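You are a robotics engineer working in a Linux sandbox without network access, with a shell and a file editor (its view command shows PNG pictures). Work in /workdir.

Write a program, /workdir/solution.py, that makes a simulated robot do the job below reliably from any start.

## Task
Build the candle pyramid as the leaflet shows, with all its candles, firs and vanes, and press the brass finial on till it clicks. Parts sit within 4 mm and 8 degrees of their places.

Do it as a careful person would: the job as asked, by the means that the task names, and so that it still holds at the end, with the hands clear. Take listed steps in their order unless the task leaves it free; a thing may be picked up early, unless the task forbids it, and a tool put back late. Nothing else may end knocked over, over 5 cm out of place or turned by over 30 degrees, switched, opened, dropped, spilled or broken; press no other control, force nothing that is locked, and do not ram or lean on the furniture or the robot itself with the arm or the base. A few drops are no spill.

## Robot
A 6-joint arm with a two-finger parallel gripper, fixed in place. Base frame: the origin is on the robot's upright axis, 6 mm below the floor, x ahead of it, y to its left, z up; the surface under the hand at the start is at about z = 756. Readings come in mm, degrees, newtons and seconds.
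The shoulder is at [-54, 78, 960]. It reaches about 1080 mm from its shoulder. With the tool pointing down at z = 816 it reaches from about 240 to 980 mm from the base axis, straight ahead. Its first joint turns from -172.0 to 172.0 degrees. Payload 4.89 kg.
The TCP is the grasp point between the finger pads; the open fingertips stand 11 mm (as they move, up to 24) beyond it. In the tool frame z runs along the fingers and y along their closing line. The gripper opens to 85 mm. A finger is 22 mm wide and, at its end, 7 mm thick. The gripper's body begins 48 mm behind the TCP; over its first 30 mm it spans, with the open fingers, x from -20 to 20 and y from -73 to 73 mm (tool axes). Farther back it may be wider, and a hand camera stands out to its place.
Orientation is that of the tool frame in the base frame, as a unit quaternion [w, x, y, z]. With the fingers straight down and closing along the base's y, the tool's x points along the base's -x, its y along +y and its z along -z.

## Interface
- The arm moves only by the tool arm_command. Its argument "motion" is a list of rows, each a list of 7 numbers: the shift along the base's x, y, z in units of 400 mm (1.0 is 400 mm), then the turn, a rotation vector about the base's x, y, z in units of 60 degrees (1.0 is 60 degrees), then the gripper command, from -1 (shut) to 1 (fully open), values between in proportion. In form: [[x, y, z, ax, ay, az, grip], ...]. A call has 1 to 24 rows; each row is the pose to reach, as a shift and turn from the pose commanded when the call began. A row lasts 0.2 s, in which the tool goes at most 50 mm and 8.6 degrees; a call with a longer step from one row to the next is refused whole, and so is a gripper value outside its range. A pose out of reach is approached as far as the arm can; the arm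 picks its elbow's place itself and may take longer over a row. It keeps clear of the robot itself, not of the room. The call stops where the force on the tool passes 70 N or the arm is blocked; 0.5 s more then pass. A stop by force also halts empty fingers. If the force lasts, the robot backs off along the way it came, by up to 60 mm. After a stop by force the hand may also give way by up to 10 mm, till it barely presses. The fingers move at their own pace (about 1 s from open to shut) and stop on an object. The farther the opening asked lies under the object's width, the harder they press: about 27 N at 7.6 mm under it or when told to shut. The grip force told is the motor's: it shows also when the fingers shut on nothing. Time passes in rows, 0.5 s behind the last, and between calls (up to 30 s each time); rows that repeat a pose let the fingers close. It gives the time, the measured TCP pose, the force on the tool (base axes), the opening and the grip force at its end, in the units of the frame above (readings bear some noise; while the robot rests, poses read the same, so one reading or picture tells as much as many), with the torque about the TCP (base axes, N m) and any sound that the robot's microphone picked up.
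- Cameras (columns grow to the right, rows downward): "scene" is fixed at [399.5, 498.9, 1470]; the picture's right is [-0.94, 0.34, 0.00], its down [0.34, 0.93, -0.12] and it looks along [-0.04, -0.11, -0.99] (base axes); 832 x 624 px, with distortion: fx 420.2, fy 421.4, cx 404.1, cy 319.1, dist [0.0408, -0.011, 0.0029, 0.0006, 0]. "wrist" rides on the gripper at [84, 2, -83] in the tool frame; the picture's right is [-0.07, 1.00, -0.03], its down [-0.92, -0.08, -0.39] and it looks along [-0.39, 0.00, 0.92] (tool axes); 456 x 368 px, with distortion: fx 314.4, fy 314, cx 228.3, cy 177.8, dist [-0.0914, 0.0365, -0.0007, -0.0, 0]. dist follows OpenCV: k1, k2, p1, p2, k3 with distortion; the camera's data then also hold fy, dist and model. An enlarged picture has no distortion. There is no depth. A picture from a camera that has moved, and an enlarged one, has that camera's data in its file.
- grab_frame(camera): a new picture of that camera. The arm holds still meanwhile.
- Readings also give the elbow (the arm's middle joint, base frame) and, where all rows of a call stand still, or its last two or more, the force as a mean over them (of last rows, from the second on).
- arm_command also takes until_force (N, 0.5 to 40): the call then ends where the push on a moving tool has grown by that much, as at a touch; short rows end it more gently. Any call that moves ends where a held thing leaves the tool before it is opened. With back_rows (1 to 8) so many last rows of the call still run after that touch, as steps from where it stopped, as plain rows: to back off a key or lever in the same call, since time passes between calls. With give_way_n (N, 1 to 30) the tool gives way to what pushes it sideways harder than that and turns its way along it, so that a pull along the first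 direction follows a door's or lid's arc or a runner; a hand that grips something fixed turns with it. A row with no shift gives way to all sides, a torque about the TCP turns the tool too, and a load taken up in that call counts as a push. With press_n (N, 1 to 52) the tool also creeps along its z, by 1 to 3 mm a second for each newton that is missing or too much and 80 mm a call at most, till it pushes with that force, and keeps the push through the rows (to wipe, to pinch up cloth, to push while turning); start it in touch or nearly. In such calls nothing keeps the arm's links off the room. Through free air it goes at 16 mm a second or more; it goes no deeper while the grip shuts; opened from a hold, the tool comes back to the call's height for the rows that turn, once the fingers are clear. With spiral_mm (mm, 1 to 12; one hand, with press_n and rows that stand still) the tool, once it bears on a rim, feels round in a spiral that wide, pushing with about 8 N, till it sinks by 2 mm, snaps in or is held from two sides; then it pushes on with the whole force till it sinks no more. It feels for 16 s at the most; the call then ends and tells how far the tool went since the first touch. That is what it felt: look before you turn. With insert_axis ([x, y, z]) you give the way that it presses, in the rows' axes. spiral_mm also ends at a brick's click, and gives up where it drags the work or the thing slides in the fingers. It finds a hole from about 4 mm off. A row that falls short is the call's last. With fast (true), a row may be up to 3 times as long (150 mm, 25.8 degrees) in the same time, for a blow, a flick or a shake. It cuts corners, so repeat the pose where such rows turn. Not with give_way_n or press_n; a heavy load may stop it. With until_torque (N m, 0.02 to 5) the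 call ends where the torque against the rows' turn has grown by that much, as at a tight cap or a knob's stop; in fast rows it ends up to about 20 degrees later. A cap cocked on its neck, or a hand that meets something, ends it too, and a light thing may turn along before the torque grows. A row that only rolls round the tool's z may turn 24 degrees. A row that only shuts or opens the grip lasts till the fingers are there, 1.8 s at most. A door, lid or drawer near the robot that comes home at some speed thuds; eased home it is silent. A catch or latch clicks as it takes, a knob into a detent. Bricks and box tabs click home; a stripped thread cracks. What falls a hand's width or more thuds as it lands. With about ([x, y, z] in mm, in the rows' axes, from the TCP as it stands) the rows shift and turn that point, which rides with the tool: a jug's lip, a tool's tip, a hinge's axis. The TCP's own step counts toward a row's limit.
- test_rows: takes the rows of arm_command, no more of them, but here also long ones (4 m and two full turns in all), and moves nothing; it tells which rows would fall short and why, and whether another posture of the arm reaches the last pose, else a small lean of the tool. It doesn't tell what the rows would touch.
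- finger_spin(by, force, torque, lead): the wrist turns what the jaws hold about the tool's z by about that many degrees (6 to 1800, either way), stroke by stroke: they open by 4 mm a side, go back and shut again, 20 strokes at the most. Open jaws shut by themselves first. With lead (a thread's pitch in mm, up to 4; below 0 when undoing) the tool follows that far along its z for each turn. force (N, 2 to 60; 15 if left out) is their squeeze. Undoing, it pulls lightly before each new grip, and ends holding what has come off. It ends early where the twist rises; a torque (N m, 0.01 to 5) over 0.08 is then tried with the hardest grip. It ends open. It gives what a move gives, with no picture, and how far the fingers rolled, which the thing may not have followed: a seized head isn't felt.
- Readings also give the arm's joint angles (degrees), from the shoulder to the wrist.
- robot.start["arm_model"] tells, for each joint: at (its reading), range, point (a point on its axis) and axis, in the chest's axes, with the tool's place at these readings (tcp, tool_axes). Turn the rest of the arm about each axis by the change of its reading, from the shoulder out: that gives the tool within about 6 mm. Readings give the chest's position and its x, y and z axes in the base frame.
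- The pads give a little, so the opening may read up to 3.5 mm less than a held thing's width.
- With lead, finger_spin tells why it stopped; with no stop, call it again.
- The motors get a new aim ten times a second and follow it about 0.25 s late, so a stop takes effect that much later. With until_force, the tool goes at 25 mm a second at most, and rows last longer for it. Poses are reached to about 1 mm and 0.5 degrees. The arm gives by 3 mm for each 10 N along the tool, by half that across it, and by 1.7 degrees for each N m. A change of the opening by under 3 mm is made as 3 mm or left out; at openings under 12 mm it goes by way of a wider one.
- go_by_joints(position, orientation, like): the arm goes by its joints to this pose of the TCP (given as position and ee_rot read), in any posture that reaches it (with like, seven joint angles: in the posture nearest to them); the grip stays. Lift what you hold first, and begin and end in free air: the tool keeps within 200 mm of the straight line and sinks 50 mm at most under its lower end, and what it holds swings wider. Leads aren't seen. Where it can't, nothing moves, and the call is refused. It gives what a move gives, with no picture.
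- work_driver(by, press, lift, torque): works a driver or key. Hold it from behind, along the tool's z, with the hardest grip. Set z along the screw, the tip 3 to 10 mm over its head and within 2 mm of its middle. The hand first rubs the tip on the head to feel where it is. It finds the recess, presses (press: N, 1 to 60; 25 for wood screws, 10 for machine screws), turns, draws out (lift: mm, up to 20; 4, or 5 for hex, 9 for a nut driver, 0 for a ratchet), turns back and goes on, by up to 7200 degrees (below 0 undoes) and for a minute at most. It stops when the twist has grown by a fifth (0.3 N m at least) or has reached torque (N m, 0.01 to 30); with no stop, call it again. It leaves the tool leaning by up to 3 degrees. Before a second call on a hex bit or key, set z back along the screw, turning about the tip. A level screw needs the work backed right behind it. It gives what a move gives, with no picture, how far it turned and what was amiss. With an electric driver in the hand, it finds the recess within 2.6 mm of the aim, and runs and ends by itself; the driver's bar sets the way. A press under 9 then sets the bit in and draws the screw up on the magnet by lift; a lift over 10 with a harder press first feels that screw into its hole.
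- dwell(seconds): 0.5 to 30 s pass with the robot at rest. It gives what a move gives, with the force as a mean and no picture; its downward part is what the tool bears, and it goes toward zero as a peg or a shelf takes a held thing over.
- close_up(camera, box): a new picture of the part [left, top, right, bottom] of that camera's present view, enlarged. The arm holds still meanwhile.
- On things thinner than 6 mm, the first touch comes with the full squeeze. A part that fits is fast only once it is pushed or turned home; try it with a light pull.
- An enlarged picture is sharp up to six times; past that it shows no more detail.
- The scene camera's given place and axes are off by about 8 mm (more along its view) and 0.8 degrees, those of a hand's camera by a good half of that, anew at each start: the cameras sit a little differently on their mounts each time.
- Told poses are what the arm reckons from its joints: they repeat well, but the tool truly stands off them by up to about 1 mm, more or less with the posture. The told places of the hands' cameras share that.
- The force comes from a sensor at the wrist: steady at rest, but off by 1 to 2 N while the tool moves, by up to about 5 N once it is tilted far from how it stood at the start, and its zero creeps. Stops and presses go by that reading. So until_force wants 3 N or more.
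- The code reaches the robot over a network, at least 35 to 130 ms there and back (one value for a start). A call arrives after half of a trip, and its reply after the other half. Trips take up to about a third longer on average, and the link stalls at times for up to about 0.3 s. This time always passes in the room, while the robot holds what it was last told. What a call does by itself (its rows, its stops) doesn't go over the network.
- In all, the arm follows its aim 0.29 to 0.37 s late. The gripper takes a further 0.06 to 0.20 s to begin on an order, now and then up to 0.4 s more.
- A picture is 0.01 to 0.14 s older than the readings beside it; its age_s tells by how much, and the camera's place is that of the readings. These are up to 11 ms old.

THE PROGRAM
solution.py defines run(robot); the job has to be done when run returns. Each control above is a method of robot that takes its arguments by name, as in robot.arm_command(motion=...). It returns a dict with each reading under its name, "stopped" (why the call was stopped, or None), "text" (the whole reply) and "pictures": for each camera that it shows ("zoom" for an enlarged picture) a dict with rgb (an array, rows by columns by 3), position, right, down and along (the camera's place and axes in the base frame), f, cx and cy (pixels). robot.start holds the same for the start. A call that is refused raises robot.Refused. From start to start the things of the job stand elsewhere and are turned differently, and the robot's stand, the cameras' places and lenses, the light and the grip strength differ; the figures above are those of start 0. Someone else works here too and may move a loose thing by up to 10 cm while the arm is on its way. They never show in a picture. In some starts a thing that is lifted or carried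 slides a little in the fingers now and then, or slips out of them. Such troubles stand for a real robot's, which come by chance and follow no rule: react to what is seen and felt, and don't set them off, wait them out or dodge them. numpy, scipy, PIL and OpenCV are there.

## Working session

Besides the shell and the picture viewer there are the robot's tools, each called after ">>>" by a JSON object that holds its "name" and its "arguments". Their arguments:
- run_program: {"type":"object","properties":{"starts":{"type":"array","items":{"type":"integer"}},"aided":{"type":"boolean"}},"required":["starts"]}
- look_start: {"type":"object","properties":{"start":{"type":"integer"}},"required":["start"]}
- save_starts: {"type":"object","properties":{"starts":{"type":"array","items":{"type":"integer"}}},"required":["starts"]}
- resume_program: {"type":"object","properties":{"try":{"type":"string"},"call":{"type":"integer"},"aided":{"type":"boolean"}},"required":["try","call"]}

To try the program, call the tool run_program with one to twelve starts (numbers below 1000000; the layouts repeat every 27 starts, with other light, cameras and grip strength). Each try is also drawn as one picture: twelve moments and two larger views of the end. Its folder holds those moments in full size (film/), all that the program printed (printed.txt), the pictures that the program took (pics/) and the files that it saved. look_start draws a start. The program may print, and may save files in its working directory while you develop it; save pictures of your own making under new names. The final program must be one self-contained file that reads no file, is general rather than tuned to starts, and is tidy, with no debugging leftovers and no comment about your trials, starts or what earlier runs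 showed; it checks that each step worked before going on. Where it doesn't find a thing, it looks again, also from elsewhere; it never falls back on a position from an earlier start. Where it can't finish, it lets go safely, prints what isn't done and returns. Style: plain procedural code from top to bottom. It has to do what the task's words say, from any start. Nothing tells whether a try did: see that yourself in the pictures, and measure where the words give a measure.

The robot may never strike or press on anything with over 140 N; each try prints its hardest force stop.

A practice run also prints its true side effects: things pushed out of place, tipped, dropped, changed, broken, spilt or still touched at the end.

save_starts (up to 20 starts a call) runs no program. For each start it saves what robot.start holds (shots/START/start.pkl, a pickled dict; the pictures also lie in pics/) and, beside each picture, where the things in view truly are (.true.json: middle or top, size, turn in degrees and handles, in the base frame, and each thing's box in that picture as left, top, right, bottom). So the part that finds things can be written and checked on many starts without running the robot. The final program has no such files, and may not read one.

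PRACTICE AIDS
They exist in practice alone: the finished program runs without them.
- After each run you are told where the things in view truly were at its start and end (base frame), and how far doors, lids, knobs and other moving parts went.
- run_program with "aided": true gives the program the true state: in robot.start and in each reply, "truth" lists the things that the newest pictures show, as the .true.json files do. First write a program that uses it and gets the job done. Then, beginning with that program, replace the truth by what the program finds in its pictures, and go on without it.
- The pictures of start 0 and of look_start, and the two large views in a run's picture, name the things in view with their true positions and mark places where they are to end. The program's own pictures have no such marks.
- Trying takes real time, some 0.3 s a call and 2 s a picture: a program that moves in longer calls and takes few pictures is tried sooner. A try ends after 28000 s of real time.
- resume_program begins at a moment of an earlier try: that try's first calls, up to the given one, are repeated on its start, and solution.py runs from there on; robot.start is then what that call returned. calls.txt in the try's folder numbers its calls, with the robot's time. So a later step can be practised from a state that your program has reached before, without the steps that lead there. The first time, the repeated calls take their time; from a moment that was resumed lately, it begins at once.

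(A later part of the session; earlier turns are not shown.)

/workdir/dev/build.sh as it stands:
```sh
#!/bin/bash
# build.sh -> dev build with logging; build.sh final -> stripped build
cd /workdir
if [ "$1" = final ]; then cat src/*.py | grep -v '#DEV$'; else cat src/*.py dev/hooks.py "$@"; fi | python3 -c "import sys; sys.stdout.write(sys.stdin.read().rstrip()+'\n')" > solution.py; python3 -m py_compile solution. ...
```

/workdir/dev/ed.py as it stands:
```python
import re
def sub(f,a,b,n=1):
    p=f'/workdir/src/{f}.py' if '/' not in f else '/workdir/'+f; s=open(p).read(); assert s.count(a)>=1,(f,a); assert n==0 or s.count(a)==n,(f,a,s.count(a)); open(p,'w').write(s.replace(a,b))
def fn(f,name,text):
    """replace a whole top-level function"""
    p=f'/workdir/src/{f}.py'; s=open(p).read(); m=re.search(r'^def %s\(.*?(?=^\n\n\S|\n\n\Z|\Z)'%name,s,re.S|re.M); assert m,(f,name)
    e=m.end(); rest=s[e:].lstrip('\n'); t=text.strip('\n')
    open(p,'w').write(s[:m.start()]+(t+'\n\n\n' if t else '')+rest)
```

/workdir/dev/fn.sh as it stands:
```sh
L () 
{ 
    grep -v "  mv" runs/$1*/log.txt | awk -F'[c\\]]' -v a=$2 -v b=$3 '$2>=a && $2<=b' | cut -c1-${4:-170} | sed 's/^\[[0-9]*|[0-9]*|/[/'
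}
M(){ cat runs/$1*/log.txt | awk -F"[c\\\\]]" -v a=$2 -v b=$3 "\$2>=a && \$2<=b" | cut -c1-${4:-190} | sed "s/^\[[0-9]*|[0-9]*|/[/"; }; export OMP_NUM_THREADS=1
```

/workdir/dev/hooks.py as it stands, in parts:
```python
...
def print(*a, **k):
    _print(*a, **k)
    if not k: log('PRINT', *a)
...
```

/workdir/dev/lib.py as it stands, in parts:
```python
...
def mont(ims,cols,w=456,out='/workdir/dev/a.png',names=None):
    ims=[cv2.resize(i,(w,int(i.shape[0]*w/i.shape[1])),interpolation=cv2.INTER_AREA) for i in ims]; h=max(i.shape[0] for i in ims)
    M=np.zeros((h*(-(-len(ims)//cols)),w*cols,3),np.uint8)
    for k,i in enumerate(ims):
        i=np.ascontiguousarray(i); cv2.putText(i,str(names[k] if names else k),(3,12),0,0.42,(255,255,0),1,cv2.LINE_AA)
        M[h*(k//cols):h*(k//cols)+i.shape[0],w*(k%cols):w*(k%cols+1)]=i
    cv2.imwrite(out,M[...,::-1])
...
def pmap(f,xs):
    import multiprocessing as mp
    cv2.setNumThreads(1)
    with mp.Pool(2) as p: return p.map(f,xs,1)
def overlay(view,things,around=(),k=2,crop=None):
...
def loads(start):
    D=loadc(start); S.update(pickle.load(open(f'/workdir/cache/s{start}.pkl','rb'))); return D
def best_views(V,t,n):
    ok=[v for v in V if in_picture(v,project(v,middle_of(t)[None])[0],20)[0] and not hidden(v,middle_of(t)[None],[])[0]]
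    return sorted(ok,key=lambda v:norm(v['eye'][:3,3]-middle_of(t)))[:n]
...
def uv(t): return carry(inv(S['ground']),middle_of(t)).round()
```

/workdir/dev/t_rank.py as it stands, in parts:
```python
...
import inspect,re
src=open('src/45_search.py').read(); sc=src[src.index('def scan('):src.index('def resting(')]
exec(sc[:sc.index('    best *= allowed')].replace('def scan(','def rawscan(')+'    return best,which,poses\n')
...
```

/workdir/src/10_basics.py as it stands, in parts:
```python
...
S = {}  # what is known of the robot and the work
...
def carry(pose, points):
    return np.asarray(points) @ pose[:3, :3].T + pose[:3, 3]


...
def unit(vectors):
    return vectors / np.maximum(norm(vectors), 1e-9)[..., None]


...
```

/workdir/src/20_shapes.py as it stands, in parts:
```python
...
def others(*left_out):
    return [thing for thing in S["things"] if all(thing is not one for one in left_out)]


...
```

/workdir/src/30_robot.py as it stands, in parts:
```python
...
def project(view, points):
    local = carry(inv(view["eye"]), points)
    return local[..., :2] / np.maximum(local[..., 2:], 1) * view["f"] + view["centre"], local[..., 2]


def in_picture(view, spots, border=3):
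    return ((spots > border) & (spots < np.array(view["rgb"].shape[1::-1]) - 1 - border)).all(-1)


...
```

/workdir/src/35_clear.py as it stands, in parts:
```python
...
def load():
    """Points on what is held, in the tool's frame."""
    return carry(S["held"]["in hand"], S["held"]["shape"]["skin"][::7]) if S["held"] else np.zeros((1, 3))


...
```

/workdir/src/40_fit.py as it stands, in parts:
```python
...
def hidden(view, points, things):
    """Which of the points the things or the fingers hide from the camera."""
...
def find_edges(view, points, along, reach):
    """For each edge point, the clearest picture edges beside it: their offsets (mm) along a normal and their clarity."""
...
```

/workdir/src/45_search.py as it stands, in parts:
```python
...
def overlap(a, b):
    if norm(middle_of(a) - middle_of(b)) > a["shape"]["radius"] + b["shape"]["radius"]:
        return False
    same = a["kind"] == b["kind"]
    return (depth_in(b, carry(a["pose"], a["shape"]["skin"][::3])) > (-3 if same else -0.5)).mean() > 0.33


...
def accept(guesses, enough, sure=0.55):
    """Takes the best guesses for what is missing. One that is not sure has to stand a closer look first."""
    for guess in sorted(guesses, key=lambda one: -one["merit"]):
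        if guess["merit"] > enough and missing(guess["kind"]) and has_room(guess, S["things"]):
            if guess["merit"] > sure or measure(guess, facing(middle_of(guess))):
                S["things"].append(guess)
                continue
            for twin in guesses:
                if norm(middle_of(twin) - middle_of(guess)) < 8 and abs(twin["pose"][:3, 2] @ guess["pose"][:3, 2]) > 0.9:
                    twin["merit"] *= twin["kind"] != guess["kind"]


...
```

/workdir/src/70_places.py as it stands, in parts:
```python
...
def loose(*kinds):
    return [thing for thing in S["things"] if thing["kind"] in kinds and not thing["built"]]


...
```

```bash
cd /workdir; . dev/fn.sh; cat > /tmp/w2.py <<'E'
exec(open('/workdir/dev/lib.py').read())
D=loads(128); t=loose('finial')[0]; print(uv(t),t['merit'],t['support'],t['pose'][:3,2])
ims=[overlay(v,[t],[],3,t) for v in best_views(D['V'],t,3)]
for s in (111,112,124):
    D=loads(s); t=loose('leaflet')[0]; o=[x for x in pickle.load(open(f'cache/old/s{s}.pkl','rb'))['things'] if x['kind']=='leaflet'][0]
    print(s,uv(t),uv(o),t['merit'],o['merit'])
    v=max(D['V'],key=lambda v:in_picture(v,project(v,carry(t['pose'],t['shape']['points']))[0]).sum()); ims.append(overlay(v,[t],[],1))
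mont(ims,3,400)
E
python3 /tmp/w2.py
```

```text
[ -74. -103.   23.] 0.6200865710853536 0.4928059789819555 [ 0.05 -0.02  1.  ]
111 [ -5. 253. 118.] [ 14. 257. 122.] 0.5572293928657113 0.5865320243182781
112 [ 16. 263. 115.] [ 51. 261. 123.] 0.48540053606997524 0.48910864895383316
124 [-15. 266. 122.] [  1. 267. 122.] 0.6990981983238189 0.6638195068727213
```

View /workdir/dev/a.png

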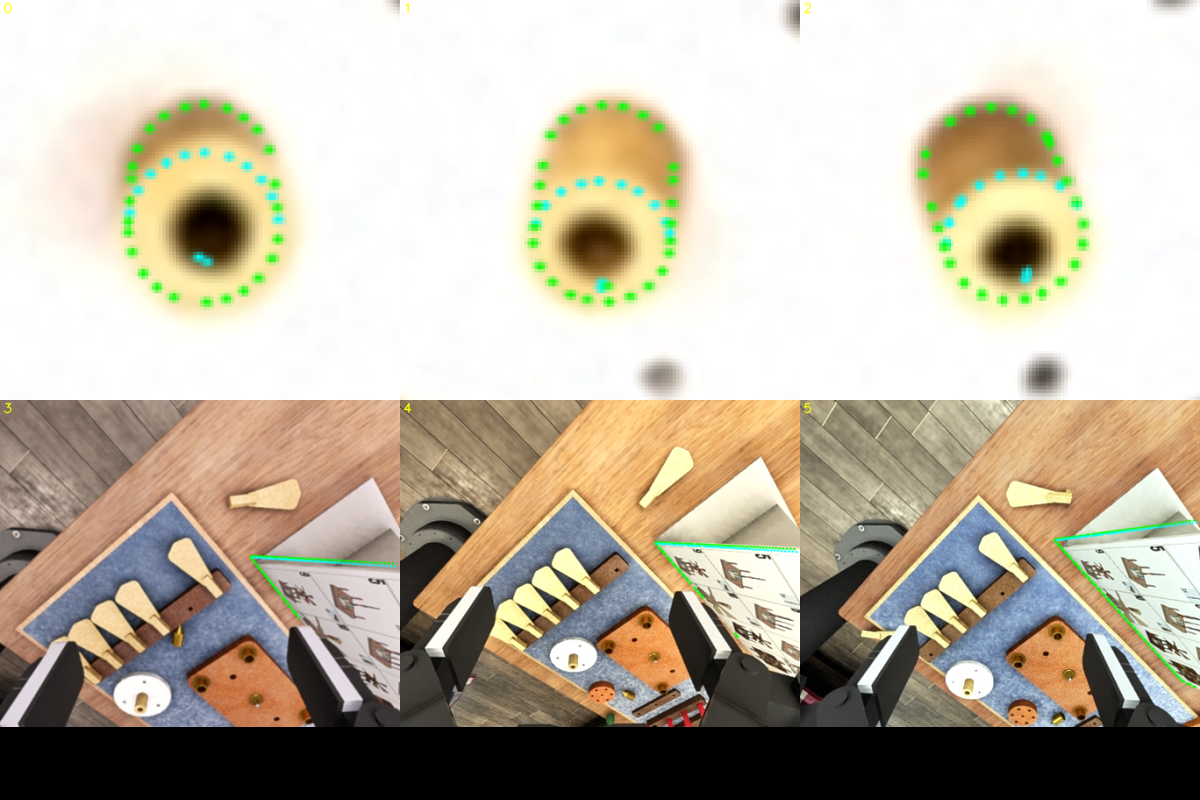

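```bash
cd /workdir; . dev/fn.sh; cat > /tmp/w2.py <<'E'
exec(open('/workdir/dev/lib.py').read())
def one(s):
    D=loads(s); t=loose('leaflet')[0]; V=D['V']; out=[]
    def sup(a,b):
        P=np.linspace(a,b,60); tot=n=0
        for v in V:
            pts=carry(t['pose'],P); sp,dep=project(v,pts); ok=in_picture(v,sp)&(dep>20)&~hidden(v,pts,[])
            if ok.sum()>5:
                _,off,cl,_=find_edges(v,pts[ok],np.tile(unit(pts[-1]-pts[0]),(ok.sum(),1)),4); tot+=(cl*(abs(off)<2.5)).max(1).sum(); n+=ok.sum()
        return tot/(n+10)
    xs=np.arange(150,260,2.)
    l=[sup([-x,0,0],[-x,250,0]) for x in xs]; r=[sup([x,0,0],[x,250,0]) for x in xs]
    ys=np.arange(230,350,2.); h=[sup([-170,y,0],[170,y,0]) for y in ys]
    print(s,f"L{xs[np.argmax(l)]:.0f}({max(l):.2f}) R{xs[np.argmax(r)]:.0f}({max(r):.2f}) W{xs[np.argmax(l)]+xs[np.argmax(r)]:.0f} H{ys[np.argmax(h)]:.0f}({max(h):.2f}) sc{S['scale']:.3f}",flush=True)
pmap(one,range(108,135))
E
python3 /tmp/w2.py
```

```text
109 L214(0.61) R202(0.86) W416 H230(0.00) sc0.944
108 L194(0.66) R204(0.90) W398 H230(0.00) sc0.941
110 L214(0.53) R204(0.86) W418 H230(0.00) sc0.941
111 L194(0.65) R204(0.85) W398 H230(0.00) sc0.963
113 L204(0.61) R204(0.89) W408 H230(0.00) sc0.985
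112 L212(0.59) R192(0.82) W404 H238(0.00) sc0.949
115 L214(0.66) R184(0.87) W398 H230(0.00) sc0.942
114 L202(0.65) R204(0.86) W406 H230(0.00) sc0.925
116 L188(0.64) R224(0.89) W412 H230(0.00) sc0.939
117 L206(0.66) R202(0.85) W408 H230(0.00) sc0.962
118 L202(0.68) R196(0.86) W398 H230(0.00) sc0.949
119 L212(0.66) R204(0.89) W416 H230(0.00) sc0.974
120 L208(0.61) R200(0.78) W408 H230(0.00) sc0.928
121 L208(0.70) R202(0.87) W410 H230(0.00) sc0.927
122 L204(0.61) R206(0.89) W410 H230(0.00) sc0.928
123 L204(0.62) R204(0.86) W408 H230(0.00) sc0.957
125 L210(0.60) R202(0.87) W412 H230(0.00) sc0.966
124 L188(0.67) R202(0.87) W390 H230(0.00) sc0.991
126 L210(0.59) R202(0.82) W412 H230(0.00) sc0.997
127 L198(0.57) R204(0.89) W402 H230(0.00) sc0.937
129 L218(0.59) R204(0.89) W422 H230(0.00) sc0.945
128 L204(0.65) R198(0.88) W402 H230(0.00) sc0.930
130 L200(0.66) R204(0.89) W404 H230(0.00) sc0.975
131 L204(0.64) R204(0.90) W408 H230(0.00) sc0.938
132 L190(0.68) R204(0.90) W394 H230(0.00) sc0.972
133 L204(0.63) R196(0.84) W400 H230(0.00) sc0.946
134 L200(0.63) R202(0.87) W402 H230(0.00) sc0.938
```

```bash
cd /workdir; . dev/fn.sh; cat > /tmp/e.py <<'E'
exec(open('/workdir/dev/ed.py').read())
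sub('45_search','''                S["things"].append(guess)
''','''                S["things"] = others(*(finial for finial in loose("finial") if overlap(finial, guess))) + [guess]
''')
sub('45_search','''has to stand a closer look first."""''','''has to stand a closer look first.

    The turntable's brass boss can pass for the finial till the turntable is found.
    """''')
E
python3 /tmp/e.py; python3 dev/t_search.py 128 121; python3 dev/t_plan.py 128 110; dev/build.sh
```

```text
128 med 1.3 miss [] [(0.48, 'fir'), (0.51, 'pillar')] sha+pil+fir+ racks 0.59 0.08
121 med 0.9 miss [] [(0.39, 'finial'), (0.67, 'shaft')] OLD leaflet:6 OLD finial:4 fin-fin+ racks 0.65 0.09
110(2) can:3,3,3,3, tur:4, fir:10,10,NONE,! sha:9/10, pil:6,5, F:r46/35, cro:r31/30,6, hub:7, van:10,11,27,27,29/23,29/23, fin:8, t15
128(20) can:3,3,3,3, tur:4, fir:11,11,10, sha:2, pil:5,5, F:r65/37,r40/50, cro:8, hub:10/10, van:31/19,r67/37,11,28,28,32/14,39/35, fin:8, t30
2082 solution.py
```

```bash
cd /workdir && ls && cat dev/build.sh && wc -l src/*.py solution.py && ls runs 2>/dev/null | tail -5; df -h /workdir | tail -1
```

```text
__pycache__
cache
dev
pics
runs
shots
solution.py
src
start0
#!/bin/bash
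# build.sh -> dev build with logging; build.sh final -> stripped build
cd /workdir
if [ "$1" = final ]; then cat src/*.py | grep -v '#DEV$'; else cat src/*.py dev/hooks.py "$@"; fi | python3 -c "import sys; sys.stdout.write(sys.stdin.read().rstrip()+'\n')" > solution.py; python3 -m py_compile solution.py && wc -l solution.py
   146 src/10_basics.py
   194 src/20_shapes.py
   117 src/30_robot.py
   106 src/35_clear.py
   155 src/40_fit.py
   210 src/45_search.py
   115 src/50_survey.py
   150 src/60_plan.py
   126 src/70_places.py
    69 src/72_push.py
   244 src/75_look.py
   395 src/80_steps.py
  2082 solution.py
  4109 total
022_start246
022_start248
022_start250
022_start251
022_start263
/dev/vda        252G   16G   66G  20% /
```

```bash
cd /workdir && cat src/10_basics.py src/20_shapes.py src/30_robot.py
```

```text
"""Builds the candle pyramid: finds every part with the hand camera, plans a grasp, fits it and checks it."""
import functools
import itertools

import cv2
import numpy as np
from scipy.optimize import least_squares
from scipy.spatial import ConvexHull, cKDTree
from scipy.spatial.transform import Rotation

# Lengths are in mm and angles in degrees. A pose is a 4 x 4 matrix.
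X, Y, Z = np.eye(3)
S = {}  # what is known of the robot and the work


# ---------------------------------------------------------------- poses

def shift(x=0.0, y=0.0, z=0.0):
    pose = np.eye(4)
    pose[:3, 3] = x, y, z
    return pose


def turn(vector):
    pose = np.eye(4)
    pose[:3, :3] = cv2.Rodrigues(np.radians(vector))[0]
    return pose


def inv(pose):
    return np.linalg.inv(pose)


def carry(pose, points):
    return np.asarray(points) @ pose[:3, :3].T + pose[:3, 3]


def norm(vectors):
    return np.sqrt((np.asarray(vectors) ** 2).sum(-1))


def unit(vectors):
    return vectors / np.maximum(norm(vectors), 1e-9)[..., None]


def wrap(angle, period=360):
    return (angle + period / 2) % period - period / 2


def bearing(vector):
    return np.degrees(np.arctan2(vector[1], vector[0]))


def angle_between(a, b):
    return np.degrees(np.arccos(np.clip((unit(a) * unit(b)).sum(-1), -1, 1)))


def turn_between(a, b):
    return Rotation.from_matrix(b[:3, :3] @ a[:3, :3].T).as_rotvec(degrees=True)


def turn_about(point, vector):
    return shift(*point) @ turn(vector) @ shift(*-np.asarray(point))


def level(pose):
    """The pose with the same place and heading, stood upright."""
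    return shift(*pose[:3, 3]) @ turn(Z * bearing(pose[:3, 0]))


def between(a, b, share):
    return shift(*(b[:3, 3] - a[:3, 3]) * share) @ turn_about(a[:3, 3], turn_between(a, b) * share) @ a


def line(a, b, step=45.0):
    """Poses from a (left out) straight to b, no farther apart than one row may go."""
    count = int(max(1, np.ceil(norm(b[:3, 3] - a[:3, 3]) / step), np.ceil(norm(turn_between(a, b)) / 8)))
    return [between(a, b, row / count) for row in range(1, count + 1)]


# ---------------------------------------------------------------- the arm's geometry

def read_arm(start):
    model = start["arm_model"]
    point, axis = np.array(model["point"]), np.array(model["axis"])
    S["shoulder"] = point[0] + start["chest position"]
    S["offset"] = (point[5] - point[0]) @ axis[1]
    S["upper"], S["fore"] = norm(np.cross(point[[3, 4]] - point[[1, 3]], axis[1]))
    S["wrist"] = abs((point[6] - point[5]) @ axis[5])
    S["hand"] = (np.array(model["tcp"]) - point[5]) @ axis[6]
    S["limits"] = np.delete(model["range"], 2, axis=0)


def posture(poses):
    """Joint angles for tool poses (elbow up), the stretch that the arm has to spare, and the wrist's axes."""
    poses = np.asarray(poses).reshape(-1, 4, 4)
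    x, z = poses[:, :3, 0], poses[:, :3, 2]
    centre = poses[:, :3, 3] - S["hand"] * z - S["shoulder"]
    pan = np.arctan2(centre[:, 1], centre[:, 0]) - np.arcsin(np.minimum(1, S["offset"] / norm(centre[:, :2])))
    ahead = np.c_[np.cos(pan), np.sin(pan), 0 * pan]
    side = np.cross(Z, ahead)
    link = unit(np.cross(side, z))
    joint = centre + S["wrist"] * link
    out, up = (joint * ahead).sum(1), joint[:, 2]
    span, a, b = np.hypot(out, up), S["upper"], S["fore"]
    elbow = np.arccos(np.clip((span ** 2 - a * a - b * b) / (2 * a * b), -1, 1))
    lift = np.arctan2(out, up) - np.arctan2(b * np.sin(elbow), a + b * np.cos(elbow))
    bend = lift + elbow - np.arctan2(link[:, 2], -(link * ahead).sum(1))
    swing = np.arccos(np.clip((side * z).sum(1), -1, 1))
    roll = np.arctan2((np.cross(link, x) * z).sum(1), (link * x).sum(1))
    return np.degrees(np.c_[pan, lift, elbow, bend, swing, roll]), a + b - span, side, link


def pose_at(joints):
    pan, lift, elbow, bend, swing, roll = joints
    return (shift(*S["shoulder"]) @ turn(Z * pan) @ turn(Y * lift) @ shift(0, S["offset"], S["upper"])
            @ turn(Y * elbow) @ shift(z=S["fore"]) @ turn(-Y * bend) @ shift(x=S["wrist"])
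            @ turn(X * (90 - swing)) @ turn(Y * 180) @ turn(Z * roll) @ shift(z=S["hand"]))


def reachable(poses, spare=1.0):
    joints, stretch, _, _ = posture(poses)
    inside = ((joints > S["limits"][:, 0] + 2) & (joints < S["limits"][:, 1] - 2)).all(1)
    unfolded = (joints[:, 2] < 157) & (joints[:, 1] > -17) & (abs(joints[:, 4] - 90) < 65)
    return inside & unfolded & (stretch >= spare)


def drawn_in(pose, spare):
    """The pose, moved level toward the robot as far as it takes to leave that much stretch to spare."""
    for _ in range(12):
        short = spare - posture(pose)[1][0]
        if short < 0.02:
            break
        pose = shift(*unit((S["shoulder"] - pose[:3, 3])[:2]) * short) @ pose
    return pose


def sweep(a, b):
    """Poses from a (left out) to b with all joints turning evenly."""
    first, last = posture([a, b])[0]
    fine = np.array([pose_at(first + (last - first) * t) for t in np.linspace(0, 1, 13)])
    pace = max(max(norm(q[:3, 3] - p[:3, 3]) / 45, norm(turn_between(p, q)) / 7.8) for p, q in zip(fine, fine[1:]))
    count = max(1, int(np.ceil(12 * pace)))
    return [pose_at(first + (last - first) * t) for t in np.arange(1, count) / count] + [b]


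# ---------------------------------------------------------------- shapes

def circle(radius, x=0.0, y=0.0):
    angles = np.radians(np.arange(0, 360, 7.5))
    return np.c_[np.cos(angles), np.sin(angles)] * radius + [x, y]


def oblong(x0, x1, y0, y1):
    return np.array([[x0, y0], [x1, y0], [x1, y1], [x0, y1]], float)


def rounded(length, width, radius):
    corners = oblong(length / 2 - radius, radius - length / 2, width / 2 - radius, radius - width / 2)
    return np.vstack([np.roll(circle(radius, *corner), -12 * k, 0)[:13:2] for k, corner in enumerate(corners)])


def ring(outline, z):
    return np.c_[outline, np.full(len(outline), z)]


def prism(outline, bottom, top):
    """A solid is a stack of rings."""
    return np.array([ring(outline, bottom), ring(outline, top)])


def lathe(profile, x=0.0, y=0.0):
    return np.array([ring(circle(radius, x, y), z) for radius, z in profile])


def spread(starts, ends, step):
    """Points spread evenly over line segments, the segment of each and the length that it stands for."""
    counts = np.ceil(norm(ends - starts) / step).astype(int)
    which = np.repeat(np.arange(len(starts)), counts)
    share = (np.arange(len(which)) - (counts.cumsum() - counts)[which] + 0.5) / counts[which]
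    return starts[which] + (ends - starts)[which] * share[:, None], which, norm(ends - starts)[which] / counts[which]


def solid_edges(rings):
    """All edges of a solid: their ends and the normals of the two faces that meet there."""
    onward = np.roll(rings, -1, 1)
    walls = unit(np.cross((onward - rings)[:-1], np.diff(rings, axis=0)))
    lid = np.broadcast_to(unit(np.cross(rings[0], onward[0]).sum(0)), rings[:1].shape)
    faces = np.vstack([-lid, walls, lid])
    return np.vstack([np.stack([rings, onward, faces[:-1], faces[1:]], 2).reshape(-1, 4, 3),
                      np.stack([rings[:-1], rings[1:], walls, np.roll(walls, 1, 1)], 2).swapaxes(0, 1).reshape(-1, 4, 3)])


def make_shape(solids, holes=(), scale=1.0, step=1.0):
    """Edge points to fit to pictures, convex pieces that hide things, and skin points to keep clear of."""
    solids = [solid * scale for solid in solids]
    edges = [solid_edges(solid) for solid in solids]
    plain = sum(map(len, edges))
    for rim in holes:
        onward = np.roll(rim, -1, 0)
        facing_out = np.broadcast_to(unit(np.cross(rim, onward).sum(0)), rim.shape)
        edges.append(np.stack([rim * scale, onward * scale, facing_out, facing_out], 1))
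    edges = np.vstack(edges)
    points, which, lengths = spread(edges[:, 0], edges[:, 1], step)
    planes, skin = [], []
    for solid in solids:
        solid = solid[:, ::3 if solid.shape[1] == 48 and np.ptp(solid[..., 0]) < 40 else 1]
        for pair in zip(solid, solid[1:]):
            if norm(pair[0].mean(0) - pair[1].mean(0)) > 1.6:
                planes.append(np.unique(ConvexHull(np.vstack(pair)).equations.round(4), axis=0))
        closed = np.vstack([0 * solid[:1] + solid[0].mean(0), solid, 0 * solid[:1] + solid[-1].mean(0)])
        for low, high in zip(closed, closed[1:]):
            for share in np.linspace(0, 1, 2 + int(norm(high - low).max() / (2 * step))):
                hoop = low + (high - low) * share
                skin += [hoop, spread(hoop, np.roll(hoop, -1, 0), 2 * step)[0]]
    skin = np.vstack(skin)
    skin = skin[np.unique(np.floor(skin / (3 * step)), axis=0, return_index=True)[1]]
    corners = np.vstack([solid.reshape(-1, 3) for solid in solids])
    corners = corners[ConvexHull(corners).vertices]
    middle = (corners.min(0) + corners.max(0)) / 2
    return {"points": points, "lengths": lengths, "along": unit(edges[:, 1] - edges[:, 0])[which],
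            "faces": edges[which, 2:], "sharp": (angle_between(edges[:, 2], edges[:, 3]) > 35)[which],
            "rim": which >= plain, "planes": np.vstack(planes), "pieces": np.cumsum([0, *map(len, planes[:-1])]),
            "skin": skin, "corners": corners, "middle": middle, "radius": norm(corners - middle).max()}


# The kit at its full size; the base tells the size of the one on the table.
CUPS = [(94, 48), (-94, 48), (94, -48), (-94, -48)]
POSTS = [(68, 0), (-68, 0)]
FIR_SEATS = [turn(Z * angle) @ shift(35, 0, 8) for angle in (0, 120, 240)]
VANE_SEATS = [turn(Z * angle) @ shift(23, 0, 16) for angle in (0, 180, 60, 240, 120, 300)]
# Mat, base and racks are one piece. Places on the mat count from its middle; a rack has a size and a place.
MAT, MAT_THICKNESS, BASE_PLACE = (359, 164), 8, np.array([0, 45, 18])
RACKS = {"vane rack": ((36, 290, 14.5), (-221, 0)), "fir rack": ((26, 140, 7.8), (160, -65)),
         "candle rack": ((28, 171, 15.6), (225, -49.5)), "pillar rack": ((28, 150, 14.3), (300, -60))}
PILLAR = [(4.3, 0), (5.5, 1.5), (5.5, 15), (9.5, 15), (9.5, 29), (5.9, 33), (8.5, 39), (5.9, 44.5), (9, 53)]
PROFILES = {
    "cup": [(16, 0), (16, 0.6), (9.8, 0.6), (9.8, 14.1)],
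    "pin": [(12.7, 0), (12.7, 3), (3, 3), (3, 13.6), (1.8, 15)],
    "candle": [(5.5, 0), (7, 1.5), (7, 69.6), (3, 74.1), (0.7, 74.1), (0.7, 81.1)],
    "turntable": [(50, 0), (50, 8), (10.5, 8), (10.5, 34)],
    "fir": [(1.7, 0), (3, 1.3), (3, 7), (11.5, 7), (11.5, 19), (6.5, 28), (9.5, 28), (4, 40), (6.8, 40), (0.6, 55)],
    "shaft": [(3.5, 0), (5, 1.5), (5, 47.6), (7.5, 50), (7.5, 70), (5, 72), (5, 115), (3, 115), (3, 142), (2.2, 143)],
    "pillar": PILLAR + [(radius, 130 - z) for radius, z in PILLAR[::-1]],
    "hub": [(31.8, 0), (31.8, 16)],
    "finial": [(9, 0), (9, 23.9), (3.9, 29.1), (0.6, 36)],
}
BLADE = [(20.9, 8), (82.6, 20), (88.1, 16.9), (93.8, 2.2)]
ROUND = ("candle", "fir", "shaft", "pillar", "finial")
LYING = dict.fromkeys(ROUND, 90) | {"fir": 103}  # how far a round part is tipped when it lies
VANE_ROLL = -30  # how a loose vane comes to rest about its length
# Colours as log(red / green) and log(blue / green): the palest and the deepest shade, and the tolerance.
COLOURS = {"red": ((1.4, 0), (2.2, 0.3), 0.55), "green": ((-0.5, -0.45), (-0.8, -0.7), 0.3),
           "white": ((0, 0), (0.02, -0.04), 0.12), "orange": ((0.37, -0.38), (0.72, -0.72), 0.22),
           "pale": ((0.05, -0.24), (0.2, -0.52), 0.15), "honey": ((0.15, -0.42), (0.6, -0.85), 0.22),
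           "brass": ((0.2, -0.85), (0.45, -2), 0.4)}
PAINT = {"candle": "red", "fir": "green", "turntable": "white", "shaft": "honey", "vane": "pale", "finial": "brass",
         "leaflet": "white", **dict.fromkeys(("base", "pillar", "crossbar", "hub"), "orange")}
FAINT = {"finial": 0.6, "fir": 0.8, "pillar": 0.8}  # the share of their edges that show
STEPS = {"candle": 4, "turntable": 1, "fir": 3, "shaft": 1, "pillar": 2, "crossbar": 1, "hub": 1, "vane": 6, "finial": 1}
PERIOD = {"turntable": 120, "hub": 60, "crossbar": 180}


def kit_solids():
    """For each kind of thing, its solids and the rims of its holes."""
    square = ring(oblong(-1, 1, -1, 1) * 3.33, 0)
    hub_holes = [ring(circle(3.35), 16)] + [carry(seat, square) for seat in VANE_SEATS]
    kit = {kind: ([lathe(PROFILES[kind])], []) for kind in ("candle", "fir", "shaft", "pillar")}
    kit["base"] = ([prism(rounded(229.6, 137.8, 16), -17, 0), lathe(PROFILES["pin"])]
                   + [lathe(PROFILES["cup"], *cup) for cup in CUPS],
                   [ring(circle(5.8, *post), 0) for post in POSTS] + [ring(circle(7.3, *cup), 14.1) for cup in CUPS])
    kit["turntable"] = ([lathe(PROFILES["turntable"])],
                        [ring(circle(5.15), 34)] + [carry(seat, ring(circle(3.25), 0)) for seat in FIR_SEATS])
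    kit["crossbar"] = ([prism(rounded(167.7, 25.8, 11.7), 0, 12)],
                       [ring(circle(5.2), 12)] + [ring(circle(5.7, *post), 12) for post in POSTS])
    kit["hub"] = ([lathe(PROFILES["hub"])], hub_holes)
    kit["vane"] = ([prism(oblong(-4.2, 30.4, -5.9, 5.9), 0, 10), prism(oblong(-3, 3, -3, 3), -10.4, 0),
                    carry(shift(z=5) @ turn(X * 27.5), prism([(x, -y) for x, y in BLADE] + BLADE[::-1], -1, 1))], [])
    kit["finial"] = ([lathe(PROFILES["finial"])], [ring(circle(3.3), 0)[::-1]])
    for kind, ((length, width, height), _) in RACKS.items():
        kit[kind] = ([prism(rounded(length, width, 4), 0, height)], [])
    return kit


def make_shapes(scale):
    S["scale"] = scale
    S["shapes"] = {kind: make_shape(solids, holes, scale) for kind, (solids, holes) in kit_solids().items()}
    S["shapes"]["leaflet"] = make_shape([prism(oblong(-202, 202, 0, 290), -3, 0)], step=3)


@functools.cache
def surface(kind):
    """Points close together all over a part."""
    return make_shape(*kit_solids()[kind], S["scale"], 0.3)["skin"]


def fingertip(width):
    """How far the fingertips stand beyond the TCP at this opening."""
    return np.sqrt(57.15 ** 2 - (width / 2 - 6) ** 2) - 33.15


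def finger_boxes(width):
    """Pad, its support and the links of the finger on the tool's +y side, each as its low and its high corner."""
    y, z = width / 2, fingertip(width)
    outer_link = np.linspace((y + 33, z - 42), (min(62.5 + 0.27 * y, 69), -54 - 0.55 * y), 5)
    return np.array([[(-11, y, z - 37.5), (11, y + 7, z)], [(-7.5, y + 7, z - 40), (7.5, y + 13.5, z - 6.5)],
                     [(-14, y + 1, z - 60), (14, y + 25, z - 37)], [(-19.5, y + 1, -95), (19.5, y + 16, z - 42)],
                     *([(-15, y + 1, -95), (15, *corner)] for corner in outer_link)])


@functools.cache
def hand_shape(width):
    boxes = [prism(oblong(low[0] - 1, high[0] + 1, low[1] - 0.6, high[1] + 1), low[2], high[2] + 1)
             for low, high in finger_boxes(width)]
    return make_shape(boxes + [carry(turn(Z * 180), box) for box in boxes], step=20)


def new_thing(kind, pose):
    return {"kind": kind, "pose": pose, "shape": S["shapes"][kind], "built": False}


def middle_of(thing):
    return carry(thing["pose"], thing["shape"]["middle"])


def corners_of(thing):
    return carry(thing["pose"], thing["shape"]["corners"])


def others(*left_out):
    return [thing for thing in S["things"] if all(thing is not one for one in left_out)]


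def depth_in(thing, points):
    """How deep the points lie inside the thing; outside it this is negative."""
    shape = thing["shape"]
    heights = carry(inv(thing["pose"]), points) @ shape["planes"][:, :3].T + shape["planes"][:, 3]
    return -np.maximum.reduceat(heights, shape["pieces"], 1).min(1)


# ---------------------------------------------------------------- moving and taking pictures

class Mishap(Exception):
    """A step did not go as planned."""


def note(reply):
    """Keeps the readings of a reply."""
    tool = shift(*reply["position"])
    tool[:3, :3] = Rotation.from_quat(np.roll(reply["ee_rot"], -1)).as_matrix()
    S.update(tool=tool, width=reply["grip_width"], force=np.array(reply.get("mean force", reply["force"])))
    S["clicked"] |= any(sound in reply.get("heard", "") for sound in ("snap", "click"))
    if S["held"]:
        S["held"]["pose"] = tool @ S["held"]["in hand"]
    return reply


def move(path, rest=1, touching=False, **options):
    """Moves the tool through the poses. The reply's "stopped" says why, if it did not get to the end.

    Rows count from the pose last commanded, the aim. In free air the aim is drawn toward the measured pose.
    """
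    path = list(path) + [path[-1]] * rest
    for part in np.array_split(np.array(path), -(-len(path) // 24)):
        rows = [[*(pose[:3, 3] - S["aim"][:3, 3]) / 400, *turn_between(S["aim"], pose) / 60, S["grip"] / 42.5 - 1]
                for pose in part]
        try:
            reply = note(S["robot"].arm_command(motion=np.round(rows, 7).tolist(), **options))
        except S["robot"].Refused as refusal:
            raise Mishap(f"a move was refused ({refusal})") from refusal
        if "out of reach" in reply["text"]:
            reply["stopped"] = reply["stopped"] or "out of reach"
        log_reply(reply, options, part[-1], touching)  #DEV
        S["aim"] = between(part[-1], S["tool"], 1 if reply["stopped"] else 0 if touching else 0.3)
        if S["held"] and S["width"] < S["grip"] + 1.5:
            raise Mishap(f"a {forget(S['held'])} slipped out of the fingers")
        if reply["stopped"]:
            break
    return reply


def set_grip(opening, rest=1):
    S["grip"] = float(np.clip(opening, 0, 85))
    move([S["aim"]], rest, touching=True)


def creep(goal, step, force):
    """Moves straight to the pose in short rows. Tells whether it touched something on the way."""
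    return bool(move(line(S["aim"], goal, step), 1, until_force=force)["stopped"])


def camera_pose(picture):
    pose = shift(*picture["position"])
    pose[:3, :3] = Rotation.from_matrix(np.c_[picture["right"], picture["down"], picture["along"]]).as_matrix()
    return pose


def snap(points=None, margin=0.0, camera="wrist"):
    """A picture without distortion, enlarged to show the points and a margin (mm) round them."""
    lens = S["lenses"][camera]
    size = np.array(lens["rgb"].shape[1::-1], float)
    low, high, depth = 0 * size, size, 330
    if points is not None:
        local = carry(inv(S["tool"] @ S["mount"]), points)
        depth = np.maximum(local[:, 2:], 30)
        flat = np.clip(local[:, :2] / depth, -1.2, 1.2)
        spots = flat * (1 + lens["dist"][0] * norm(flat)[:, None] ** 2) * lens["f"] + [lens["cx"], lens["cy"]]
        pad = margin * lens["f"] / depth
        low, high = np.clip((spots - pad).min(0), 0, size), np.clip((spots + pad).max(0), 0, size)
        half = size * max(((high - low) / size).max(), 1 / 6) / 2
        middle = np.clip((low + high) / 2, half, size - half)
        low, high = middle - half, middle + half
    picture = S["robot"].close_up(camera=camera, box=[int(round(k)) for k in (*low, *high)])["pictures"]["zoom"]
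    view = {"rgb": picture["rgb"], "f": picture["f"], "centre": np.array([picture["cx"], picture["cy"]]),
            "eye": camera_pose(picture), "distance": np.mean(depth)}
    if camera == "wrist":
        tool = view["eye"] @ inv(S["told mount"])
        view.update(tool=tool, eye=tool @ S["mount"], width=S["width"])
    return view


def project(view, points):
    local = carry(inv(view["eye"]), points)
    return local[..., :2] / np.maximum(local[..., 2:], 1) * view["f"] + view["centre"], local[..., 2]


def in_picture(view, spots, border=3):
    return ((spots > border) & (spots < np.array(view["rgb"].shape[1::-1]) - 1 - border)).all(-1)


def sample(image, spots):
    """The image's values at an array of pixel places with two leading axes."""
    return cv2.remap(image, spots.astype(np.float32), None, cv2.INTER_LINEAR, borderMode=cv2.BORDER_REPLICATE)


def pointing_down(yaw):
    return turn(Z * yaw) @ turn(Y * 180)


def viewpoint(target, distance, yaw, lean=(0, 0), aside=0.0):
    """A tool pose from which the hand camera has the target in its free upper middle; it leans where need be."""
    ray = S["mount"][:3, :3] @ unit(np.array([aside, -0.12, 1]))
    upright = pointing_down(yaw) @ turn([*lean, 0])
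    sight = upright[:3, :3] @ ray
    eye = target - sight * distance
    for _ in range(30):
        wanted = unit(target - eye)
        tool = turn(unit(np.cross(sight, wanted)) * angle_between(sight, wanted)) @ upright
        tool[:3, 3] = eye - carry(tool, S["mount"][:3, 3])
        (joints,), (stretch,), _, _ = posture(tool)
        short = max(0, 20 - stretch) + 2 * min(0, joints[1] + 13)
        if abs(short) < 2:
            break
        eye = eye + unit((S["shoulder"] - eye) * [1, 1, 0]) * short * 0.6
    return tool
```

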